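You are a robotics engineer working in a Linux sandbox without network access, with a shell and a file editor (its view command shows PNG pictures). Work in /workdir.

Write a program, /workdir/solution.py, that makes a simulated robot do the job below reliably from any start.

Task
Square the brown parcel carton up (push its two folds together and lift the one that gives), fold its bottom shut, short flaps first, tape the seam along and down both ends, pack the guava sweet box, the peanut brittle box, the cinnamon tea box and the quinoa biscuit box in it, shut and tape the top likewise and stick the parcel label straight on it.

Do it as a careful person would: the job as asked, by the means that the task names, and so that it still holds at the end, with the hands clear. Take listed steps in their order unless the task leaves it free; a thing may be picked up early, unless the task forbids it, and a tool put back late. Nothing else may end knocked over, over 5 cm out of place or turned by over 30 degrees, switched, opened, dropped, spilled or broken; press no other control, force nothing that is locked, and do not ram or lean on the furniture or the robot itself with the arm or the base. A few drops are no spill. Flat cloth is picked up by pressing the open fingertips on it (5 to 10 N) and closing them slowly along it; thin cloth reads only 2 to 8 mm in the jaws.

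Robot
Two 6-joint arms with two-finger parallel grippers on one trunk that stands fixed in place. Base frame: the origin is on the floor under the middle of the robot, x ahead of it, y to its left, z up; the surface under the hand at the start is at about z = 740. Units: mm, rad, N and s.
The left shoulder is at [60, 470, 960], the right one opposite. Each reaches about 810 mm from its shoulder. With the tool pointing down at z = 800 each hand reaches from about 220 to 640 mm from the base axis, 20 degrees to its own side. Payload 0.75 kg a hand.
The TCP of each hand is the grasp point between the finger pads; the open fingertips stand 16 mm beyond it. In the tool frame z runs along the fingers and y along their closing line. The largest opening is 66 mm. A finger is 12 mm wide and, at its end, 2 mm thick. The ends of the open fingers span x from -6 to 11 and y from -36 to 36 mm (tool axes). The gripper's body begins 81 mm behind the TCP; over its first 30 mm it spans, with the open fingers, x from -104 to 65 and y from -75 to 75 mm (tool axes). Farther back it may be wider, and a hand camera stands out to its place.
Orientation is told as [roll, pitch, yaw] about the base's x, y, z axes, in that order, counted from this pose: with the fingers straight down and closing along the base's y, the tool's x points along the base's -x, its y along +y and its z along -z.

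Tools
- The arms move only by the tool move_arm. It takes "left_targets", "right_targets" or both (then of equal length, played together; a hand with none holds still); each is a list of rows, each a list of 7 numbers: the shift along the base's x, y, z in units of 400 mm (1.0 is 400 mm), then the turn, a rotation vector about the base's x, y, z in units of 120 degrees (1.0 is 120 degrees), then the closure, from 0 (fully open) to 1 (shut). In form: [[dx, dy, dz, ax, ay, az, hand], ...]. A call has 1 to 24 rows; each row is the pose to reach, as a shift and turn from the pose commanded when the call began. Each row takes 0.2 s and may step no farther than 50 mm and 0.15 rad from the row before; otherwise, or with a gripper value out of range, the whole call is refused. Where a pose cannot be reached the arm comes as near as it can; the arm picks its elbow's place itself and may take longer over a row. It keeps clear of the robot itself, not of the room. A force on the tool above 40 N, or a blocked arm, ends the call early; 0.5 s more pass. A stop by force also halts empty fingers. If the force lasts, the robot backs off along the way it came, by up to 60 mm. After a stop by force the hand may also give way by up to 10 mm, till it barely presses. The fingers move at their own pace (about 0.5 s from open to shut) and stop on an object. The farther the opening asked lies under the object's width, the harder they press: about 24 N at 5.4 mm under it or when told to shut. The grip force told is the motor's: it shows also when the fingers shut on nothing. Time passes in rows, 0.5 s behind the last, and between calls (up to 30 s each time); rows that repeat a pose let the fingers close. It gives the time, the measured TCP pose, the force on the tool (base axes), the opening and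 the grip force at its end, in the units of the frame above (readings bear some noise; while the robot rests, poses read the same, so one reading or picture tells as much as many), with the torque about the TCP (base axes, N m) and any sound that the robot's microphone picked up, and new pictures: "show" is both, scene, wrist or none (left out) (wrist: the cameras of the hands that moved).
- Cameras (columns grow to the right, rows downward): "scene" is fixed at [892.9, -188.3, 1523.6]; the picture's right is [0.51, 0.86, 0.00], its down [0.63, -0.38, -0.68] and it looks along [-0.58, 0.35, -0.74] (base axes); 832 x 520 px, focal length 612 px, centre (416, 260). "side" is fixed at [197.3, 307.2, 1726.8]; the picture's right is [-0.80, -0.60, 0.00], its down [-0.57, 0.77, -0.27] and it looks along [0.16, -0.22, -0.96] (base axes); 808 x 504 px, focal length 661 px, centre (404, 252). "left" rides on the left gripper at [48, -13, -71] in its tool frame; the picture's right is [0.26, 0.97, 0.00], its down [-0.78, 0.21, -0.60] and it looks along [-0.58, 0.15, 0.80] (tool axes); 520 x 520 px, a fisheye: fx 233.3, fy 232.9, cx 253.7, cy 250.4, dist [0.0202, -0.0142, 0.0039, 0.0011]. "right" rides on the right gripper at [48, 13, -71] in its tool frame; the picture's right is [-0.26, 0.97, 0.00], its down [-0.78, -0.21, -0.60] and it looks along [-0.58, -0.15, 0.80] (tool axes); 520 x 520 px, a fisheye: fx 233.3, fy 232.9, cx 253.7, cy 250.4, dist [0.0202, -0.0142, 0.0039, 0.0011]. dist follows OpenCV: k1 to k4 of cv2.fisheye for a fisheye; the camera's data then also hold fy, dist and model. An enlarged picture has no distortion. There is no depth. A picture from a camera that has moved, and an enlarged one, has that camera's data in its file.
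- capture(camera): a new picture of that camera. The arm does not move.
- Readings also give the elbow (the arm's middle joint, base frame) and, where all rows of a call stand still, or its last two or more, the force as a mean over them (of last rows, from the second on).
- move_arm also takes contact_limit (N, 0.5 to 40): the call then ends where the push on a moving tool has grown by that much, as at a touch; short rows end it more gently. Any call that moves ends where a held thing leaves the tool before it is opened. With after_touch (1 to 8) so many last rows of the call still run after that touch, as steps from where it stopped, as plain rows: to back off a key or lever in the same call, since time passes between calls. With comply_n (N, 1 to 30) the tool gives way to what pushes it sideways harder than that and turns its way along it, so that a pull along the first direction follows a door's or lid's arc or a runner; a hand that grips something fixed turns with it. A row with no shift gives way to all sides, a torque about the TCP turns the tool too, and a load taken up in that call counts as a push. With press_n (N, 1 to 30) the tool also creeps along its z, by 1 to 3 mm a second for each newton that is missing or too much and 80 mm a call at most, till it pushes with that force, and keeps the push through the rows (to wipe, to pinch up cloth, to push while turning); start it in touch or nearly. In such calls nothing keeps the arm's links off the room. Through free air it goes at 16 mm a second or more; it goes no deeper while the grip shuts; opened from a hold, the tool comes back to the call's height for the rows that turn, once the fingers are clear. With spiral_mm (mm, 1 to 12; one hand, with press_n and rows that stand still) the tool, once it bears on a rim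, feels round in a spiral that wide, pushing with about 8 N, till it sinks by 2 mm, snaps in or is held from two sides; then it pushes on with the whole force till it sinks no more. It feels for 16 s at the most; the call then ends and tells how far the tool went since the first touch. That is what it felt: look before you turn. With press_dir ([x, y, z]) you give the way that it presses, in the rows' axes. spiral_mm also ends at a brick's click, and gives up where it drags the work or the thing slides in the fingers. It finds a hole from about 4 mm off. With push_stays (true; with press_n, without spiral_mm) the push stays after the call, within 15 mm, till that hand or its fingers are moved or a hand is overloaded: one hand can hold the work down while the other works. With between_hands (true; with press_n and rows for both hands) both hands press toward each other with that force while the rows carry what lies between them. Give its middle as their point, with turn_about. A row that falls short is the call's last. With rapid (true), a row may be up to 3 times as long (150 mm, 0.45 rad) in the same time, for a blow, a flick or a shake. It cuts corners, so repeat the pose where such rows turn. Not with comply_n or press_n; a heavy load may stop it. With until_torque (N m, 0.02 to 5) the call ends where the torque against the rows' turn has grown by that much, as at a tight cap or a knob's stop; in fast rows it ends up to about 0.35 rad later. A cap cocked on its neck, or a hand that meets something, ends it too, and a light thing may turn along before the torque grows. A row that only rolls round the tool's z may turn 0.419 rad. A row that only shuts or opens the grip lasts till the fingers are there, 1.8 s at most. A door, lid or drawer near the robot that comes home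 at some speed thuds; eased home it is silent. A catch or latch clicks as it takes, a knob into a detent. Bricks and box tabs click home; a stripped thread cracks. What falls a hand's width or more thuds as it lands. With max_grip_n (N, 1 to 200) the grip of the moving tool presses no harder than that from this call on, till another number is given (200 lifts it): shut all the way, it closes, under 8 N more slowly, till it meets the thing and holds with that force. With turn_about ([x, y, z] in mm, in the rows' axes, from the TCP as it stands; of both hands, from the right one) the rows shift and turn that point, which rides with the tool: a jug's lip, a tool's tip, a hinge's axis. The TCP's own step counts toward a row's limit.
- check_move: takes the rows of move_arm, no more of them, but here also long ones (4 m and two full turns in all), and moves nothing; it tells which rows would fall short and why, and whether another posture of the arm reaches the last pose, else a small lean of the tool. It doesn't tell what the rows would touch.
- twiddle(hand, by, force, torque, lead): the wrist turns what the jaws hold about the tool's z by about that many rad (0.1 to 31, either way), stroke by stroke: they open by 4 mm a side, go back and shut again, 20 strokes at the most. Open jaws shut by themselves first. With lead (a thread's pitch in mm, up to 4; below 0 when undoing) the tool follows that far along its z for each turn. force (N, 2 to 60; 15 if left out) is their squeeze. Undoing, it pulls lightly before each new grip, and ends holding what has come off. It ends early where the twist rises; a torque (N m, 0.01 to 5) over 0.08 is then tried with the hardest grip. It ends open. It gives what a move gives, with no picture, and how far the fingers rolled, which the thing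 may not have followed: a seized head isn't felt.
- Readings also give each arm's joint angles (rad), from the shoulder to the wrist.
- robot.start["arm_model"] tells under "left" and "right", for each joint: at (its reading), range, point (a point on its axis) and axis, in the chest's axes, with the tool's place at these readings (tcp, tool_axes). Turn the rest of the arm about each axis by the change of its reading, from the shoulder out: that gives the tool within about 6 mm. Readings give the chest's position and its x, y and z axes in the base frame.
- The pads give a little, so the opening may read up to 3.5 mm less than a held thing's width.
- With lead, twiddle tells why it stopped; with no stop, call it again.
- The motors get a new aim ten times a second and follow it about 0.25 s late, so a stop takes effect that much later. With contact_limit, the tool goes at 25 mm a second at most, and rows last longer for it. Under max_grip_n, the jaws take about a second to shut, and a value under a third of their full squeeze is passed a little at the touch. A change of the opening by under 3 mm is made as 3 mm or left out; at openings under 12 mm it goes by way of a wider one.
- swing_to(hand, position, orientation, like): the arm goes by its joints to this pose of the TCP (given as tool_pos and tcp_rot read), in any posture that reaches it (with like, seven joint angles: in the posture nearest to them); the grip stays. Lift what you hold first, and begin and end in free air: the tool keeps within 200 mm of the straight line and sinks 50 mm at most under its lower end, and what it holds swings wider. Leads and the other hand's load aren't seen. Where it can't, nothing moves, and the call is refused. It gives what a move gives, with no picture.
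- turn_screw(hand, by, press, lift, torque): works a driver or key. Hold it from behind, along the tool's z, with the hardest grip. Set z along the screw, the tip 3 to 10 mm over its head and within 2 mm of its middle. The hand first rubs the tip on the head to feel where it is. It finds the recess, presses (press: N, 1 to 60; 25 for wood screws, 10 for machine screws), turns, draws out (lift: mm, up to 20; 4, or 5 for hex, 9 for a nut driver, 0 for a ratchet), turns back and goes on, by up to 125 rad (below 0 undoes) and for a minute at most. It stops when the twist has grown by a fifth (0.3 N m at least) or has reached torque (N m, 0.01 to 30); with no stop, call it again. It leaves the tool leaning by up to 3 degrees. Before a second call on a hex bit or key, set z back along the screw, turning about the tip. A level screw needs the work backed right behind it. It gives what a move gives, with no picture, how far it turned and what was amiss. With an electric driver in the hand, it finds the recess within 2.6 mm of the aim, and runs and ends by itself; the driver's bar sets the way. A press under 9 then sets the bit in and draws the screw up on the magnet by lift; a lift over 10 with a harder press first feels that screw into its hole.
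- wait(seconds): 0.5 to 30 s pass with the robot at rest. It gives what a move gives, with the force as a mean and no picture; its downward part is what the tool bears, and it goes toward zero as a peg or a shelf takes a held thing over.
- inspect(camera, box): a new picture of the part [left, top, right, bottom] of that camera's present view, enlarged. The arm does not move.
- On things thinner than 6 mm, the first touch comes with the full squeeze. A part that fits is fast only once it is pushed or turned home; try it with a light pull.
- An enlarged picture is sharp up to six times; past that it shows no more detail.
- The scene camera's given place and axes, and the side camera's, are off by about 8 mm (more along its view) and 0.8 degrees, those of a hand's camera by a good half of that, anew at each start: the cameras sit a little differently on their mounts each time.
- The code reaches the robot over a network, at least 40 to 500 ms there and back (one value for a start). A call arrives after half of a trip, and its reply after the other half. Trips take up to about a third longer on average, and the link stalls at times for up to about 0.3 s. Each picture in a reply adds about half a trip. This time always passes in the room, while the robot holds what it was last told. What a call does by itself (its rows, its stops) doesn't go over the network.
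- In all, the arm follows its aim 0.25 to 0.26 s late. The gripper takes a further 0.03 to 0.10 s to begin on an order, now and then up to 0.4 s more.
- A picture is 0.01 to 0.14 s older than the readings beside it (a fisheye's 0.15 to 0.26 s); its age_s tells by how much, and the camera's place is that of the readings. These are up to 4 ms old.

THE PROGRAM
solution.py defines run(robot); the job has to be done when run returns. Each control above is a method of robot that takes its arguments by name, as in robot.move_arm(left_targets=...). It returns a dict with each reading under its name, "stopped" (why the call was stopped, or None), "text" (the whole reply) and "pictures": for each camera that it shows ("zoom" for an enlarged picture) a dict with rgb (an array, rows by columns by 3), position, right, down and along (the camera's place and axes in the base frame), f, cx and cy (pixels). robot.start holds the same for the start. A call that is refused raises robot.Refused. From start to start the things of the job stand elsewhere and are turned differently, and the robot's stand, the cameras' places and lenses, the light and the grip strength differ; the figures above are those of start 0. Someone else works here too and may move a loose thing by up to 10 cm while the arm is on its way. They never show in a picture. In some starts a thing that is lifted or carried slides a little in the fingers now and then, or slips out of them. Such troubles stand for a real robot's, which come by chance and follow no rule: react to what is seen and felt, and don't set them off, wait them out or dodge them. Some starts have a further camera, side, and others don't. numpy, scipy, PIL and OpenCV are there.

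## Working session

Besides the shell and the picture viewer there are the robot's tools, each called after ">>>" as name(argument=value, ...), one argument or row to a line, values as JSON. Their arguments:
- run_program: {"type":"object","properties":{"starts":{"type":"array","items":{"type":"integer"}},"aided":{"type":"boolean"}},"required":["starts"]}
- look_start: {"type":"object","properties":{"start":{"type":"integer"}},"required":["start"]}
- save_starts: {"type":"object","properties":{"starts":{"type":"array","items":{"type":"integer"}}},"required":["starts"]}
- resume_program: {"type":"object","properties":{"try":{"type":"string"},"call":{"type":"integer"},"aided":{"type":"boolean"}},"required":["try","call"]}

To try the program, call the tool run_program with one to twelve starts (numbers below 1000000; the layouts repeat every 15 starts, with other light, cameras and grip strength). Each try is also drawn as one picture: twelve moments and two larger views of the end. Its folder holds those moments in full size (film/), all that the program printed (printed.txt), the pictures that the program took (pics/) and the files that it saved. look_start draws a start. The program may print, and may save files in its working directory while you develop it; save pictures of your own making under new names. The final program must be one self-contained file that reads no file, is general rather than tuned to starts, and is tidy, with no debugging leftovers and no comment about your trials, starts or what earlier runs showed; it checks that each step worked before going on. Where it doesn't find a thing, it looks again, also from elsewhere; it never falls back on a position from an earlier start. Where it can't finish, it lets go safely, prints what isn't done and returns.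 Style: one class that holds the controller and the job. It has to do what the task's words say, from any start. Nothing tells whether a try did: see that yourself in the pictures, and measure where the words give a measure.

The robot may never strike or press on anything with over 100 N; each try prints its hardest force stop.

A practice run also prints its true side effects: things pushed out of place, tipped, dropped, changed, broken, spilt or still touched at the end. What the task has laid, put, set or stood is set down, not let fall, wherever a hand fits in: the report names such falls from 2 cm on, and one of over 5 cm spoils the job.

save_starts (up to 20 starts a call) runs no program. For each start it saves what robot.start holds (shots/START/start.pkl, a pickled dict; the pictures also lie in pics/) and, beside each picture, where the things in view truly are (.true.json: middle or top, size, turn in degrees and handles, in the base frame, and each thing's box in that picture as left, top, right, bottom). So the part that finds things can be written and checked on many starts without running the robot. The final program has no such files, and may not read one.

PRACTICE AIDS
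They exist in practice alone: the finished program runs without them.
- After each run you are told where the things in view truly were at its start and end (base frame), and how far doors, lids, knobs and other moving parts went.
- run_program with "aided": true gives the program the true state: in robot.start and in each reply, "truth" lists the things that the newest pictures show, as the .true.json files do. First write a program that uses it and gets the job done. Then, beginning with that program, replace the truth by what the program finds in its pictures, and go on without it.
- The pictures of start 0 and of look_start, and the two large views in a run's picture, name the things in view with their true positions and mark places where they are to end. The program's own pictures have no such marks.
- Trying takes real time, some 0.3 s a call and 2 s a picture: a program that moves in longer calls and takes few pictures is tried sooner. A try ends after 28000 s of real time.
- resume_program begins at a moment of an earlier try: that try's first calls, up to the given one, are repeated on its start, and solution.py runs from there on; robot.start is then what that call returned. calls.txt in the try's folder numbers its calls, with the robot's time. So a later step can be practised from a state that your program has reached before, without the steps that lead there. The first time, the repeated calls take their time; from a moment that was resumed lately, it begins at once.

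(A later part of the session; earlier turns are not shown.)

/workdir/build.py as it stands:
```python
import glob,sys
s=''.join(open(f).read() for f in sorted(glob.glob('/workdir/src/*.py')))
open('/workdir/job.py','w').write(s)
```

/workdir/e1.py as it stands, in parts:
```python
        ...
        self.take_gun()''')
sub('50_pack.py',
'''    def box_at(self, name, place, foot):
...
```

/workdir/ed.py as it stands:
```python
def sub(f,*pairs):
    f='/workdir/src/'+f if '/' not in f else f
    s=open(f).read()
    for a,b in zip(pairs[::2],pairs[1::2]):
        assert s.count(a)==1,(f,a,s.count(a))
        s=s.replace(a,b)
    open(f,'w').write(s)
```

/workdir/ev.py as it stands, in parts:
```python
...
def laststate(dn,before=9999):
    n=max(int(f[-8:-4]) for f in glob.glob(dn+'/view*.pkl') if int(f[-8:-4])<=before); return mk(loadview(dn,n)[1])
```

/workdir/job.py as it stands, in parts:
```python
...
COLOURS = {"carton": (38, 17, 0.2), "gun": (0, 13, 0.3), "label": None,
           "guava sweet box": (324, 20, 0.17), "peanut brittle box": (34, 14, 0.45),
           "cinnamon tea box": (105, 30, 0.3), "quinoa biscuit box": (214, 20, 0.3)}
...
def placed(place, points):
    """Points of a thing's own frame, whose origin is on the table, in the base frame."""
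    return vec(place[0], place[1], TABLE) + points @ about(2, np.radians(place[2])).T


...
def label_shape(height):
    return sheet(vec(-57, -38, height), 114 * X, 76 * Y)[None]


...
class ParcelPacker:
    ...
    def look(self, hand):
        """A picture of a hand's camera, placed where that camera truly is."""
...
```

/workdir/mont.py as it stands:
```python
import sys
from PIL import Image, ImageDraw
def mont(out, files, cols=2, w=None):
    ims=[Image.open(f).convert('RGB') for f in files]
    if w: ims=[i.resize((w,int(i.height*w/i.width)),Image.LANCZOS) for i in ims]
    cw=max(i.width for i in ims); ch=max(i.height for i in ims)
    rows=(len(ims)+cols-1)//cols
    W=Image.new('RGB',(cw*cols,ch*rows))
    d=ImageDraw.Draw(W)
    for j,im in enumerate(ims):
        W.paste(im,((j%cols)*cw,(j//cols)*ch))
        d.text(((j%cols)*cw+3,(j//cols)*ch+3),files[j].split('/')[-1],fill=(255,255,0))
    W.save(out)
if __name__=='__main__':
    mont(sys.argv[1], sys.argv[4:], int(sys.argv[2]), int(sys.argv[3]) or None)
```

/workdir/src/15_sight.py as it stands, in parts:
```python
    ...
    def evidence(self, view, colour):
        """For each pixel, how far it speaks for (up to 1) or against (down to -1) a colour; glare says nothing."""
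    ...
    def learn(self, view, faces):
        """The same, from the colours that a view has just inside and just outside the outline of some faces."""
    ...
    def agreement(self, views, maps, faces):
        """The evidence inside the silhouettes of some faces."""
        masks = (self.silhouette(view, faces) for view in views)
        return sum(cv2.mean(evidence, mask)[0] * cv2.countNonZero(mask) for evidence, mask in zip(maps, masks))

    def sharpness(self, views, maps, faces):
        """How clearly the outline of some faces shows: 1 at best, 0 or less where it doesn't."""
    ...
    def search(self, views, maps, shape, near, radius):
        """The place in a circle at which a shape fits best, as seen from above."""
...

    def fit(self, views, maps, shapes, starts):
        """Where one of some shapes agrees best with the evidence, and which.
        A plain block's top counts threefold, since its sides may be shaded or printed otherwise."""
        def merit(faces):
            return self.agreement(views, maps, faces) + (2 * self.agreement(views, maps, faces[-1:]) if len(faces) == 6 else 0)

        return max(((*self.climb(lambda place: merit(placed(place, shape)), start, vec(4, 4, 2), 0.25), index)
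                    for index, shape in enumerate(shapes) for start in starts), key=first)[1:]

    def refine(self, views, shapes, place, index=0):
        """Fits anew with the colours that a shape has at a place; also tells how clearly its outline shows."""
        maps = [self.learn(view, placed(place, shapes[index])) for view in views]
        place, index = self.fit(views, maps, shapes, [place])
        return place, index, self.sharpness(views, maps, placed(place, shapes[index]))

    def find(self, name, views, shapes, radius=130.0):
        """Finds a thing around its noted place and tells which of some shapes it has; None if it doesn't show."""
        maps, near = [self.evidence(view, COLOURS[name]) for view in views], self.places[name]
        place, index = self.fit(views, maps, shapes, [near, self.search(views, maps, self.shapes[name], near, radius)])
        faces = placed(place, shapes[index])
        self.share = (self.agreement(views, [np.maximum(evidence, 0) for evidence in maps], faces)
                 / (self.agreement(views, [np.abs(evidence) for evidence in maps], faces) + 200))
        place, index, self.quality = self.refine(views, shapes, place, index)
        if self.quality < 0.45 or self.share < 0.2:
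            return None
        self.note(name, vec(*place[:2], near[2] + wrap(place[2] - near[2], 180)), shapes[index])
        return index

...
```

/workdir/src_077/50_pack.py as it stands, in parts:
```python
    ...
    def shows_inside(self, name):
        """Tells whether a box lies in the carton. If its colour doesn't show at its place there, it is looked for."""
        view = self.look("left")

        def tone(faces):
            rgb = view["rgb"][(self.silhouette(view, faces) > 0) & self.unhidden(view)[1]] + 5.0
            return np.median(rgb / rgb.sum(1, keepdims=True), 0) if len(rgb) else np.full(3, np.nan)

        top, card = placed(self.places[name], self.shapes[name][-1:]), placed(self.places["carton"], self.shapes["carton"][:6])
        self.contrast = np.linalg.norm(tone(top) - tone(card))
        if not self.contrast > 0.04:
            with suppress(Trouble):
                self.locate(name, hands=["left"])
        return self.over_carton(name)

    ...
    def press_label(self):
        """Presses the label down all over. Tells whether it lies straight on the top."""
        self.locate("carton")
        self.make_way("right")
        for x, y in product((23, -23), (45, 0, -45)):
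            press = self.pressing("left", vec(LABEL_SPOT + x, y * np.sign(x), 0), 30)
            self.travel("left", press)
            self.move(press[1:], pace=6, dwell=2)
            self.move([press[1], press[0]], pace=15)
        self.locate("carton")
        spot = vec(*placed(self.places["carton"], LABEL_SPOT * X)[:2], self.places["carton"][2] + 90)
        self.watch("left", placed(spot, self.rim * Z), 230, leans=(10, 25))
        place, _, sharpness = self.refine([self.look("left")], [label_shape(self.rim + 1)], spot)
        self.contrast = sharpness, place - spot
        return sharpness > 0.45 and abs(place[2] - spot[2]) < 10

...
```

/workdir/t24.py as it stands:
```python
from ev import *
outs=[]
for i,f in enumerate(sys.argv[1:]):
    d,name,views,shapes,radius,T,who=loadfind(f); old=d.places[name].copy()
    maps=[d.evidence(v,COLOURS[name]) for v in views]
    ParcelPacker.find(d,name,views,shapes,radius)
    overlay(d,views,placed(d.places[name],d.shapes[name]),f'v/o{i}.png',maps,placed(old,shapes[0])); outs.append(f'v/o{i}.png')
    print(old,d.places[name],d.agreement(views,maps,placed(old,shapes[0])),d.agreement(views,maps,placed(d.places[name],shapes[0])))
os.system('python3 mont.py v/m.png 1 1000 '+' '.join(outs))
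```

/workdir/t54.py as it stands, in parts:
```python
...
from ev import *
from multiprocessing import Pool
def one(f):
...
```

```bash
cd /workdir; cat > /tmp/e.py <<'E'
from ed import sub
sub('15_sight.py','''    def fit(self, views, maps, shapes, starts):''','''    def fit(self, views, maps, shapes, start):''',
'''                    for index, shape in enumerate(shapes) for start in starts), key=first)[1:]''','''                    for index, shape in enumerate(shapes)), key=first)[1:]''',
'''self.fit(views, maps, shapes, [place])''','''self.fit(views, maps, shapes, place)''',
'''        place, index = self.fit(views, maps, shapes, [near, self.search(views, maps, self.shapes[name], near, radius)])
        faces = placed(place, shapes[index])
        self.share = (self.agreement(views, [np.maximum(evidence, 0) for evidence in maps], faces)
                 / (self.agreement(views, [np.abs(evidence) for evidence in maps], faces) + 200))
        place, index, self.quality = self.refine(views, shapes, place, index)
        if self.quality < 0.45 or self.share < 0.2:
            return None
''','''        found = [(near, None, 0.45)]
        for start in (near, self.search(views, maps, self.shapes[name], near, radius)):
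            place, index = self.fit(views, maps, shapes, start)
            faces = placed(place, shapes[index])
            self.share = (self.agreement(views, [np.maximum(evidence, 0) for evidence in maps], faces)
                          / (self.agreement(views, [np.abs(evidence) for evidence in maps], faces) + 200))
            if self.share > 0.2:
                found.append(self.refine(views, shapes, place, index))
        place, index, self.quality = max(found, key=itemgetter(2))
        if index is None:
            return None
''')
E
python3 /tmp/e.py; python3 build.py; OMP_NUM_THREADS=1 python3 t54.py gu,pe,ci,qu 077,075 2>&1 | tail -30;  OMP_NUM_THREADS=1 N=8 python3 t54.py la 077,075 2>&1 | tail -30
```

```text
carry 50 lost 0 xy 50/90/99 [1.1 2.8 4.1] yaw [0.3 0.9 2. ] t 0.17
confirm 75 lost 1 xy 50/90/99 [1.3 4.  7.8] yaw [0.2 0.9 1.4] t 0.18
locate 129 lost 2 xy 50/90/99 [1.4 3.2 6.9] yaw [0.5 1.3 4. ] t 0.17
survey 2 lost 0 xy 50/90/99 [0.7 0.7 0.7] yaw [0.5 0.6 0.6] t 4.16
077_start31/find0402pe.pkl locate None [ 56.2 137.2  66.6] 0.45 0.88
077_start31/find0404pe.pkl locate None [ 56.2 137.2  66.6] 0.45 0.90
077_start38/find0418ci.pkl confirm None [64.5  8.   1.8] 0.45 0.76
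077_start31/find0400pe.pkl locate 0 [-29.   92.  -14.1] 0.54 0.93
077_start31/find0415ci.pkl confirm 0 [-3.5 -7.   0.1] 0.48 0.89
077_start36/find0496qu.pkl confirm 0 [7.8 0.  1.4] 0.87 0.91
077_start36/find0398pe.pkl confirm 0 [ 7.5 -0.5  1.1] 0.93 0.87
077_start36/find0442ci.pkl confirm 0 [7.5 0.  1.2] 0.89 0.94
077_start36/find0344gu.pkl confirm 0 [ 7.2 -0.5  1.4] 0.87 0.97
077_start36/find0493qu.pkl locate 0 [7.  0.  1.6] 0.64 0.71
077_start36/find0395pe.pkl locate 0 [ 6.5 -1.5  0.5] 0.64 0.64
077_start36/find0439ci.pkl locate 0 [ 6.5 -1.   0.8] 0.67 0.73
077_start36/find0341gu.pkl locate 0 [ 5.8 -0.5  1.9] 0.64 0.72
077_start38/find0414ci.pkl locate 0 [-2.5 -5.   0.1] 0.53 0.77
confirm 14 lost 0 xy 50/90/99 [3.3 6.  7.7] yaw [0.6 1.2 2.3] t 0.15
locate 18 lost 0 xy 50/90/99 [1.5 2.6 2.6] yaw [0.4 0.8 1.1] t 0.15
075_start22/find0720la.pkl confirm 0 [-7.5 -2.5  0.4] 0.83 0.86
077_start32/find0726la.pkl confirm 0 [-6.   1.2 -0.8] 0.82 0.82
075_start27/find0674la.pkl confirm 0 [-5.5 -1.8 -0.2] 0.82 0.81
077_start40/find0884la.pkl confirm 0 [-4.8 -1.   0.6] 0.75 0.91
077_start30/find0702la.pkl confirm 0 [-3.8  1.  -0.1] 0.79 0.87
077_start35/find0861la.pkl confirm 0 [-3.5 -1.5  0.6] 0.66 0.95
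077_start32/find0739la.pkl confirm 0 [ 3.2 -0.8 -0.8] 0.81 0.84
075_start23/find0789la.pkl confirm 0 [1.8 2.8 1. ] 0.73 0.84
```

```bash
cd /workdir; python3 t24.py runs/077_start31/find0415ci.pkl runs/077_start38/find0414ci.pkl runs/077_start36/find0398pe.pkl; grep "err" runs/077_start36/log.txt | cut -c1-110 | head -30
```

```text
[450.5 -17.   74.8] [446.5 -24.   76.1] 10465.025592140853 9855.453572935761
[ 509.5 -112.    69.8] [ 506.5 -117.    69.1] 3180.35372899659 2894.045125649067
[392.   85.2  71.4] [387.5  88.5  71.1] 4478.484076563269 6744.669103447348
  30   surv carton 0 [409.5 255.2  32.5] moved [-30.5  55.2  32.5] err [3.5 0.7 1.2] q71 s97 wall 2/2 b:0,-0,0
  30   surv gun 0 [377.5 561.2   4.1] moved [-62.5  61.2   4.1] err  q90 s96 
  30   surv label 0 [534.  -77.   -0.8] moved [ 94.  -77.   -0.8] err [ 5.   1.  -0.8] q74 s58 
  30   surv guava  0 [ 310.8 -247.    10.6] moved [-129.2 -117.    10.6] err [ 1.8  1.  -0.4] q86 s74 
  30   surv peanut 0 [ 421.  -226.5   10.4] moved [-19.  -96.5  10.4] err [ 2.   0.5 -0.6] q85 s69 
  30   surv cinnam 0 [ 295.  -162.2   11.2] moved [-145.   -32.2   11.2] err [2.  0.8 0.2] q85 s76 
  30   surv quinoa 0 [ 405.8 -141.    10.4] moved [-34.2 -11.   10.4] err [ 2.8  1.  -0.6] q86 s82 
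  34   loca carton 0 [409.8 256.5  32.5] moved [0.2 1.2 0. ] err [3.7 1.8 1.1] q72 s98 wall 2/? b:0,?,0,0 t:0,
  38   conf carton 0 [408.5 256.5  31.1] moved [-1.2  0.  -1.4] err [ 2.4  1.8 -0.2] q58 s95 wall 2/? b:0,?,0,
  46   loca carton 0 [415.  229.    4.4] moved [ 0.  -1.  -0.6] err [4.9 0.2 0.6] q80 s99 wall 2/2 b:0,-0,0,0 
  50   conf carton 0 [413.2 226.    5.5] moved [-1.8 -3.   1.1] err [ 3.1 -2.8  1.7] q73 s98 wall 2/2 b:0,-0,0
  69   loca carton 19 [417.4 194.1   4.6] moved [ 0.  -4.   0.2] err [ 5.2 -0.1  0.8] q77 s99 wall 86/86 b:0,-
  73   loca carton 0 [418.4 193.8   3.6] moved [ 1.  -0.2 -1. ] err [ 6.1 -0.4 -0.2] q76 s99 wall 86/86 b:0,-0
  77   conf carton 0 [417.9 197.6   3.6] moved [-0.5  3.8  0. ] err [ 5.6  3.4 -0.2] q71 s96 wall 86/86 b:0,-0
  89   loca carton 1 [421.5 263.  -14.9] moved [ 6.5  5.  -2.9] err [ 9.   1.  -0.7] q61 s98 wall 85/85 b:-0,0
  93   loca carton 0 [422.8 262.5 -14.6] moved [ 1.2 -0.5  0.2] err [10.2  0.5 -0.5] q57 s98 wall 85/85 b:-0,0
 107   loca carton 1 [420.8 265.2 -12.2] moved [-2.   2.8  2.4] err [5.7 0.3 0.5] q64 s97 wall 87/87 b:48,50,0
 111   loca carton 0 [420.8 264.2 -13. ] moved [ 0.  -1.  -0.8] err [ 5.7 -0.7 -0.2] q64 s97 wall 87/87 b:48,5
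 123   loca carton 0 [427.  273.2 -12.4] moved [6.2 9.  0.6] err [ 7.7  0.5 -0.5] q68 s97 wall 87/87 b:74,49,0
 135   loca carton 0 [425.5 268.2 -12.1] moved [-1.5 -5.   0.2] err [ 7.   0.2 -0.1] q68 s98 wall 87/87 b:74,7
 145   loca carton 0 [418.2 255.5 -12.9] moved [ 3.2 -2.5 -0.9] err [ 6.3 -1.5  0.5] q65 s98 wall 87/87 b:74,7
 190   loca carton 3 [421.2 263.  -13. ] moved [ 3.   7.5 -0.1] err [ 5.2  0.6 -0.2] q61 s97 wall 88/88 b:88,8
 194   loca carton 1 [422.8 265.  -13.2] moved [ 1.5  2.  -0.2] err [ 6.7  2.6 -0.5] q67 s98 wall 88/88 b:88,8
 196   loca gun 0 [377.2 561.    4.5] moved [-0.2 -0.2  0.4] err [-2.3 -1.5  1.5] q92 s92 
 199   conf gun 0 [379.5 562.    4.2] moved [ 2.2  1.  -0.2] err [-0.  -0.5  1.2] q93 s96 
 252   loca carton 0 [421.2 269.  -11.4] moved [-1.5  4.   1.9] err [ 8.   2.1 -0.5] q71 s98 wall 88/88 b:90,9
 259   loca gun 0 [380.  561.    3.6] moved [ 2.8  0.  -0.9] err [-2.5 -1.5  0.6] q92 s91 
 263   loca carton 0 [420.2 268.2 -11. ] moved [-1.  -0.8  0.4] err [ 7.   1.3 -0.1] q71 s98 wall 88/88 b:90,9
 280   loca carton 1 [424.  265.  -10.9] moved [ 3.8 -3.2  0.1] err [5.5 1.4 1.4] q67 s98 wall 88/88 b:90,90,9
 284   loca carton 0 [424.2 266.2 -11. ] moved [ 0.2  1.2 -0.1] err [5.7 2.7 1.2] q66 s98 wall 88/88 b:90,?,90
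```

View /workdir/v/m.png

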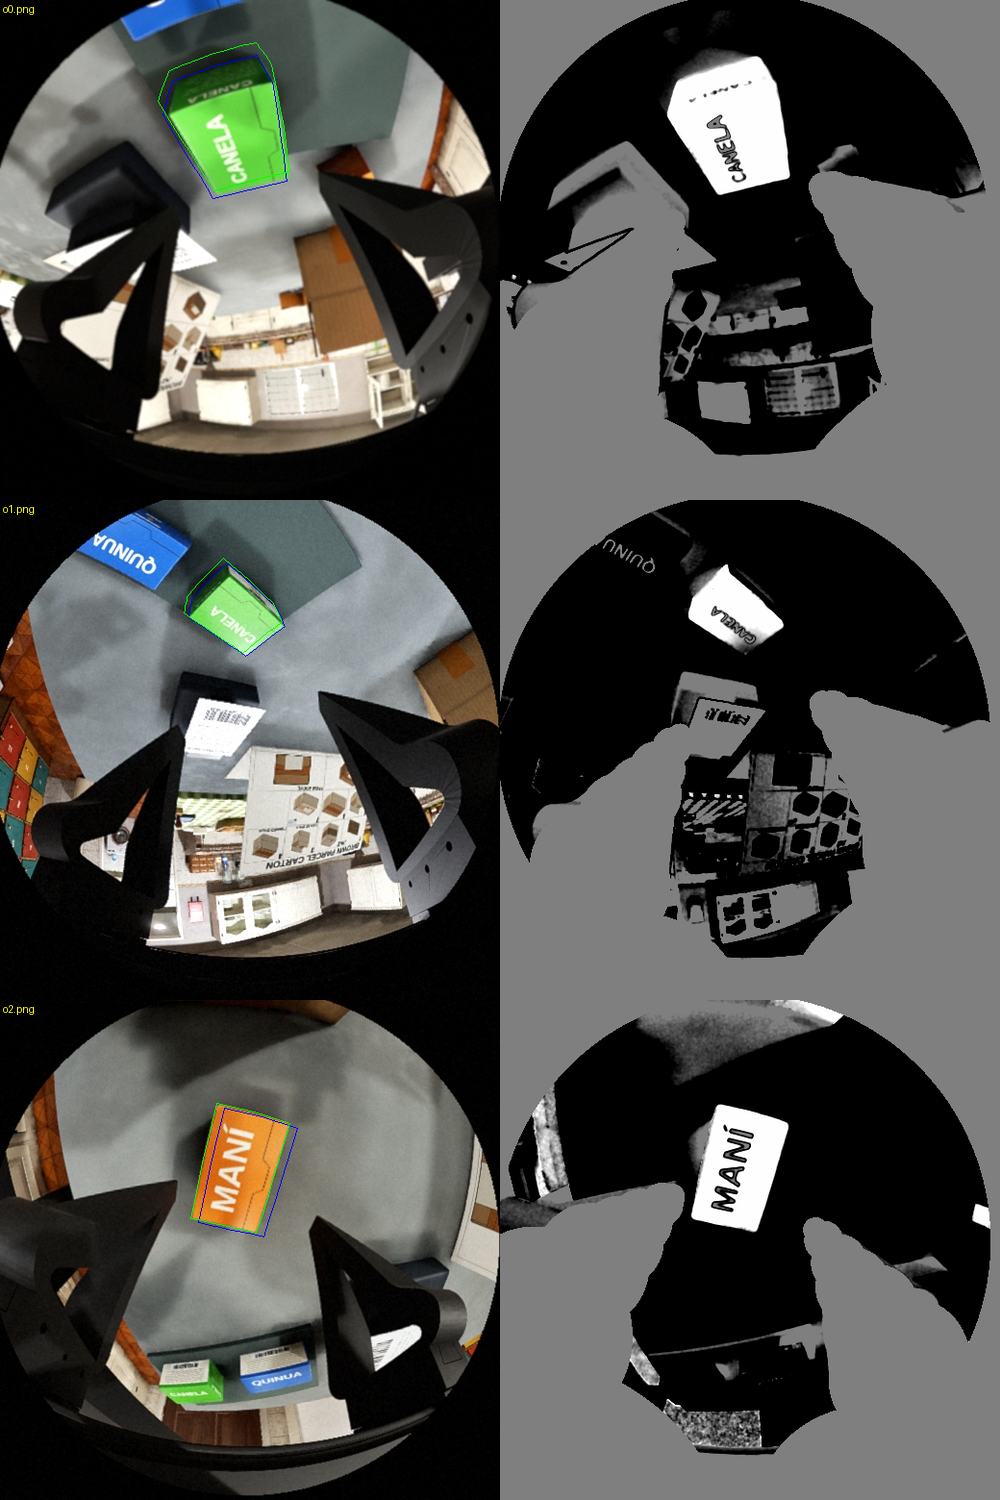

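```bash
cd /workdir; cat > /tmp/e.py <<'E'
from ed import sub
sub('15_sight.py','''    def refine(self, views, shapes, place, index=0):
        """Fits anew with the colours that a shape has at a place; also tells how clearly its outline shows."""
        maps = [self.learn(view, placed(place, shapes[index])) for view in views]
        place, index = self.fit(views, maps, shapes, place)
        return place, index, self.sharpness(views, maps, placed(place, shapes[index]))
''','''    def refine(self, views, maps, shapes, place, index=0):
        """Fits anew, also with the colours that a shape has at a place, and tells how clearly its outline shows."""
        learnt = [self.learn(view, placed(place, shapes[index])) for view in views]
        place, index = self.fit(views, [a + WW * b for a, b in zip(learnt, maps)], shapes, place)
        return place, index, self.sharpness(views, learnt, placed(place, shapes[index]))
''','self.refine(views, shapes, place, index)','self.refine(views, maps, shapes, place, index)')
E
python3 /tmp/e.py; python3 build.py; sed -i 's/^from multiprocessing/import job; job.WW=float(os.environ.get("WW",0))\nfrom multiprocessing/' t54.py; for w in 0.5 1; do WW=$w N=6 OMP_NUM_THREADS=1 python3 t54.py gu,pe,ci,qu,la 077,075 2>&1 | tail -30; done; for w in 0 0.5 1; do WW=$w N=6 OMP_NUM_THREADS=1 python3 t54.py ca 077_start3[0-5] 2>&1 | tail -30; done
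```

```text
carry 50 lost 0 xy 50/90/99 [1.1 2.1 2.8] yaw [0.4 0.9 2. ] t 0.15
confirm 90 lost 0 xy 50/90/99 [1.8 4.9 7.8] yaw [0.4 1.  1.4] t 0.16
locate 147 lost 2 xy 50/90/99 [1.4 3.1 7. ] yaw [0.5 1.2 3.5] t 0.15
survey 2 lost 0 xy 50/90/99 [0.9 1.  1. ] yaw [0.4 0.4 0.4] t 3.81
077_start31/find0402pe.pkl locate None [ 56.2 137.2  66.6] 0.45 0.88
077_start31/find0404pe.pkl locate None [ 56.2 137.2  66.6] 0.45 0.90
077_start31/find0400pe.pkl locate 0 [-29.2  93.  -12.4] 0.53 0.93
075_start22/find0720la.pkl confirm 0 [-7.2 -3.5 -0.9] 0.82 0.86
077_start36/find0344gu.pkl confirm 0 [7.8 0.  1.4] 0.86 0.97
077_start36/find0496qu.pkl confirm 0 [7.8 0.  1.4] 0.87 0.91
carry 50 lost 0 xy 50/90/99 [1.  2.1 2.8] yaw [0.2 0.9 1.7] t 0.18
confirm 90 lost 0 xy 50/90/99 [1.7 4.9 7.8] yaw [0.4 1.1 1.4] t 0.18
locate 147 lost 2 xy 50/90/99 [1.5 3.1 6.9] yaw [0.5 1.4 4. ] t 0.17
survey 2 lost 0 xy 50/90/99 [1. 1. 1.] yaw [0.7 0.9 1. ] t 4.32
077_start31/find0402pe.pkl locate None [ 56.2 137.2  66.6] 0.45 0.88
077_start31/find0404pe.pkl locate None [ 56.2 137.2  66.6] 0.45 0.90
077_start31/find0400pe.pkl locate 0 [-28.8  92.8 -12.5] 0.53 0.93
075_start22/find0720la.pkl confirm 0 [-7.2 -3.5 -0.9] 0.82 0.86
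077_start36/find0344gu.pkl confirm 0 [7.8 0.  1.4] 0.86 0.97
077_start36/find0398pe.pkl confirm 0 [ 7.5 -0.5  1.1] 0.93 0.87
confirm 29 lost 0 xy 50/90/99 [ 3.9  8.7 32. ] yaw [0.9 4.5 8.6] t 0.27
locate 228 lost 0 xy 50/90/99 [2.1 3.5 5.8] yaw [0.3 0.9 1.5] t 0.52
077_start35/find0106ca.pkl confirm 0 [-18.5  32.2  -9.9] 0.58 0.91
077_start31/find0107ca.pkl confirm 0 [-4.5 18.2 -4.5] 0.62 0.94
077_start31/find0077ca.pkl confirm 0 [-7.3  4.8 -3.1] 0.54 0.98
077_start33/find0078ca.pkl confirm 0 [-1.1  8.6 -3.7] 0.62 0.98
077_start35/find0070ca.pkl locate 0 [-5.7 -6.4  0.2] 0.75 0.96
077_start34/find0062ca.pkl confirm 0 [-7.3  3.8 -2.9] 0.54 0.97
confirm 29 lost 0 xy 50/90/99 [ 3.4  7.6 14.4] yaw [1.3 4.2 5.3] t 0.27
locate 228 lost 0 xy 50/90/99 [1.8 3.1 4.6] yaw [0.3 0.8 1.8] t 0.51
077_start31/find0107ca.pkl confirm 0 [-4.5 15.4 -5. ] 0.64 0.94
077_start33/find0078ca.pkl confirm 0 [-1.1 10.1 -4.1] 0.62 0.98
077_start35/find0070ca.pkl locate 0 [-5.7 -6.4  0.2] 0.75 0.96
077_start34/find0062ca.pkl confirm 0 [-7.3  3.8 -2.9] 0.54 0.97
077_start30/find0294ca.pkl confirm 0 [-1.1  7.3  1.6] 0.64 0.92
077_start32/find0095ca.pkl confirm 0 [ 1.   6.9 -3. ] 0.60 0.93
confirm 29 lost 0 xy 50/90/99 [ 3.6  7.2 14.6] yaw [1.  4.1 5.3] t 0.27
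locate 228 lost 0 xy 50/90/99 [1.8 3.2 4.5] yaw [0.3 0.8 1.8] t 0.53
077_start31/find0107ca.pkl confirm 0 [-4.5 15.4 -5.2] 0.63 0.94
077_start33/find0078ca.pkl confirm 0 [-1.4 10.8 -3.9] 0.61 0.98
077_start34/find0062ca.pkl confirm 0 [-7.3  3.8 -3.4] 0.53 0.97
077_start35/find0070ca.pkl locate 0 [-5.2 -6.1 -0.1] 0.75 0.96
077_start32/find0095ca.pkl confirm 0 [ 1.   6.9 -3. ] 0.60 0.93
077_start33/find0290ca.pkl confirm 0 [-5.4 -3.8 -5.4] 0.65 0.95
```

```bash
cd /workdir; cat > /tmp/e.py <<'E'
from ed import sub
sub('15_sight.py','a + WW * b','a + b')
sub('50_pack.py','''        place, _, sharpness = self.refine([self.look("left")], [label_shape(self.rim + 1)], spot)
''','''        view = self.look("left")
        place, _, sharpness = self.refine([view], [self.evidence(view, COLOURS["label"])], [label_shape(self.rim + 1)], spot)
''')
E
python3 /tmp/e.py; python3 build.py; cat > t55.py <<'E'
from ev import *
import re
for dn in sorted(glob.glob('runs/07[57]_start*')):
    C=[];G=[];Rr=[]
    for l in open(dn+'/log.txt'):
        m=re.search(r'(loca|conf|carr) (\w+) +\d+ \[(.*?)\] moved .* err \[(.*?)\]',l)
        if not m: continue
        p=np.array(m[3].split(),float); e=np.array(m[4].split(),float)
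        if m[2]=='carton' and m[1]=='loca': C.append(e)
        elif m[2] in('guava','peanut','cinnam','quinoa') and m[1]!='loca': (G if p[1]>20 else Rr).append(e)
    d=laststate(dn)
    f=lambda a: np.median(a,0) if a else None
    print(dn[5:],'carton',f(C),'left',f(G),'right',f(Rr),'zero',np.degrees(d.zero['left']),np.degrees(d.zero['right']))
E
python3 t55.py
```

```text
075_start15 carton [3.5 1.3 0.1] left None right [ 1.5 25.2 -0.2] zero [ 0.1 -0.   0.3 -0.9  1.5 -2.8] [ 0.7  0.2 -0.2 -3.3  0.4 -1.6]
075_start16 carton [-0.1  1.2 -0.2] left None right None zero [-0.6  0.1  0.4  2.1 -0.2  0.2] [ 1.   0.4 -0.  -2.6  1.5  1.2]
075_start17 carton [0.8 1.7 0.1] left [-0.2  0.   0.2] right [0.1 1.2 0.3] zero [-0.9 -0.1  0.5  3.  -0.9  1.7] [ 0.7 -0.   0.6 -2.2 -0.5  0.1]
075_start20 carton [-2.4  1.1 -0.1] left None right None zero [-0.6 -0.2 -0.   2.5  1.7 -0.9] [-1.  -0.1 -0.1  3.4  1.7 -2.3]
075_start21 carton [2.2 3.6 0.8] left None right None zero [ 0.4  0.6 -0.7 -4.1 -0.7 -6.1] [ 0.5  0.1  0.1 -1.8 -0.8 -2.6]
075_start22 carton [-0.2  0.2 -0.2] left [-1.6 -1.6 -0.5] right [-1.   0.  -0.2] zero [-0.1  0.3 -0.1  0.5 -3.3  0.1] [-0.2  0.5 -0.7  0.5 -0.5 -2.4]
075_start23 carton [-0.3  1.4 -0.2] left [-0.1  0.  -0.1] right [-0.8  0.1  0. ] zero [-0.8 -0.2 -0.1  2.3  0.2 -1.6] [-0.1 -0.2  0.1  0.4 -0.6  0.4]
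075_start24 carton [ 0.5 -0.7  0.5] left None right None zero [ 0.4  0.1  0.3 -1.7 -0.3 -0.9] [-0.1  0.2  0.   0.3 -2.8  1.9]
075_start25 carton [ 0.2  1.3 -0.3] left [-0.5 -0.2  0. ] right [0.2 1.2 0.1] zero [-1.   0.   0.2  3.1  1.3  1.3] [ 0.7  0.2 -0.  -2.   0.7 -0.6]
075_start26 carton [ 0.2  1.5 -0.1] left [-0.2  0.  -0.1] right [-0.4  0.2  0.2] zero [ 0.1 -0.3  0.2 -0.1  0.1  3. ] [-0.1 -0.1 -0.3  1.1  2.1  0.5]
075_start27 carton [-0.2  0.2 -0.3] left [ 0.8 -0.2 -0.1] right [-0.8  0.  -0.5] zero [ 0.4  0.3  0.4 -1.7 -0.9 -1.5] [-0.5  0.4  0.2  1.5  1.6 -4.1]
075_start29 carton [ 2.   1.2 -0.2] left None right None zero [-0.5  0.1 -0.   1.7 -1.1 -1.8] [-0.8 -0.1  0.3  2.5  0.  -2.2]
077_start30 carton [1.1 0.5 0.3] left [-0.7 -0.3 -0.2] right [ 0.9  1.8 -0.1] zero [ 0.2 -0.1  0.4 -0.9  1.4 -3.1] [ 0.8  0.2 -0.3 -3.4  0.4 -1.9]
077_start31 carton [-0.5  1.6  0. ] left [ 5.   8.2 -0.4] right [0.2 0.  0.1] zero [-0.5  0.2  0.3  2.1 -0.3  1. ] [ 0.9  0.5 -0.1 -2.6  1.4  0.9]
077_start32 carton [ 1.4  0.2 -0.1] left [-1.  -1.2  0.2] right [0.7 0.9 0.5] zero [-0.8 -0.   0.4  2.9 -0.9  1.6] [ 0.6  0.1  0.6 -2.2 -0.5  0.2]
077_start33 carton [ 0.9  1.5 -0.1] left [ 0.9 -0.5  0. ] right [0.5 0.8 0.4] zero [ 0.6  0.  -0.1 -2.5 -2.7 -2.1] [-0.1 -0.1 -0.  -0.  -0.7  0.2]
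077_start34 carton [-2.4 -1.7  0.2] left None right None zero [ 0.1  0.1 -0.1 -0.4 -0.1 -1.7] [-0.2  0.1  0.   1.6  2.2 -2.1]
077_start35 carton [ 0.   1.  -0.2] left [-0.5  0.8  0.1] right [-2.5 -2.8 -0.1] zero [-0.6 -0.5  0.3  2.5  1.7 -0.5] [-0.9  0.1 -0.1  3.4  1.7 -2.1]
077_start36 carton [5.7 0.8 0.5] left [ 7.5 -0.2  1.3] right [ 2.1  1.1 -0.5] zero [ 0.1  0.1 -0.4 -4.1 -0.7 -5.5] [ 0.2  0.1  0.1 -1.8 -0.8 -2.7]
077_start37 carton [1.2 1.  0. ] left [-0.3 -1.2 -0.4] right [-0.7  0.5  0.2] zero [-0.3  0.3 -0.2  0.5 -3.2  0.1] [-0.2  0.5 -0.7  0.5 -0.5 -3.4]
077_start38 carton [ 0.3  0.8 -0.2] left [ 0.2 -0.5  0.2] right [-0.5 -0.8  0.4] zero [-0.6 -0.3 -0.   2.3  0.2 -1.9] [-0.1 -0.2  0.1  0.4 -0.6  0.6]
077_start39 carton [ 1.2  1.  -0.2] left None right None zero [ 0.4  0.1  0.4 -1.7 -0.3 -0.6] [-0.   0.2 -0.   0.3 -2.8  2.8]
077_start40 carton [ 1.4  1.  -0.3] left [ 0.1 -2.2  0. ] right [-0.8  0.   0.2] zero [-1.  -0.   0.2  3.1  1.3  1.4] [ 0.6  0.1  0.  -2.1  0.7 -1.5]
077_start41 carton [1.5 0.9 0. ] left None right None zero [ 0.1 -0.3  0.2 -0.1  0.1  3.2] [-0.3 -0.  -0.3  1.   2.   0.7]
```

```bash
cd /workdir && wc -l src/*.py && ls
```

```text
  308 src/00_head.py
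  486 src/10_control.py
  177 src/15_sight.py
   41 src/20_survey.py
  328 src/30_carton.py
  146 src/40_tape.py
  203 src/50_pack.py
  113 src/60_run.py
 1802 total
__pycache__
ba.py
build.py
cal.pkl
dev.py
dry.py
dryall.sh
dv.py
dv_old.py
e1.py
ed.py
ev.py
fitK.py
fitk.py
fitk2.py
fitm.py
fr.pkl
getcal.py
jl.py
job.py
job_old.py
jt.py
kin.py
lay.py
lg.sh
matches.pkl
mont.py
pics
rect.py
rt.py
runs
shots
solution.py
sq.py
sq2.py
sq3.py
sq4.py
src
src_075
src_077
src_old
src_old2
start0
su.py
t1.py
t10.py
t11.py
t12.py
t13.py
t14.py
t15.py
t16.py
t17.py
t18.py
t19.py
t2.py
t20.py
t21.py
t22.py
t22g.py
t23.py
t24.py
t3.py
t30.py
t31.py
t4.py
t40.py
t41.py
t42.py
t43.py
t44.py
t45.py
t46.py
t47.py
t48.py
t49.py
t5.py
t50.py
t51.py
t52.py
t53.py
t54.py
t55.py
t6.py
t7.py
t8.py
t9.py
topmap.py
tours.py
v
```

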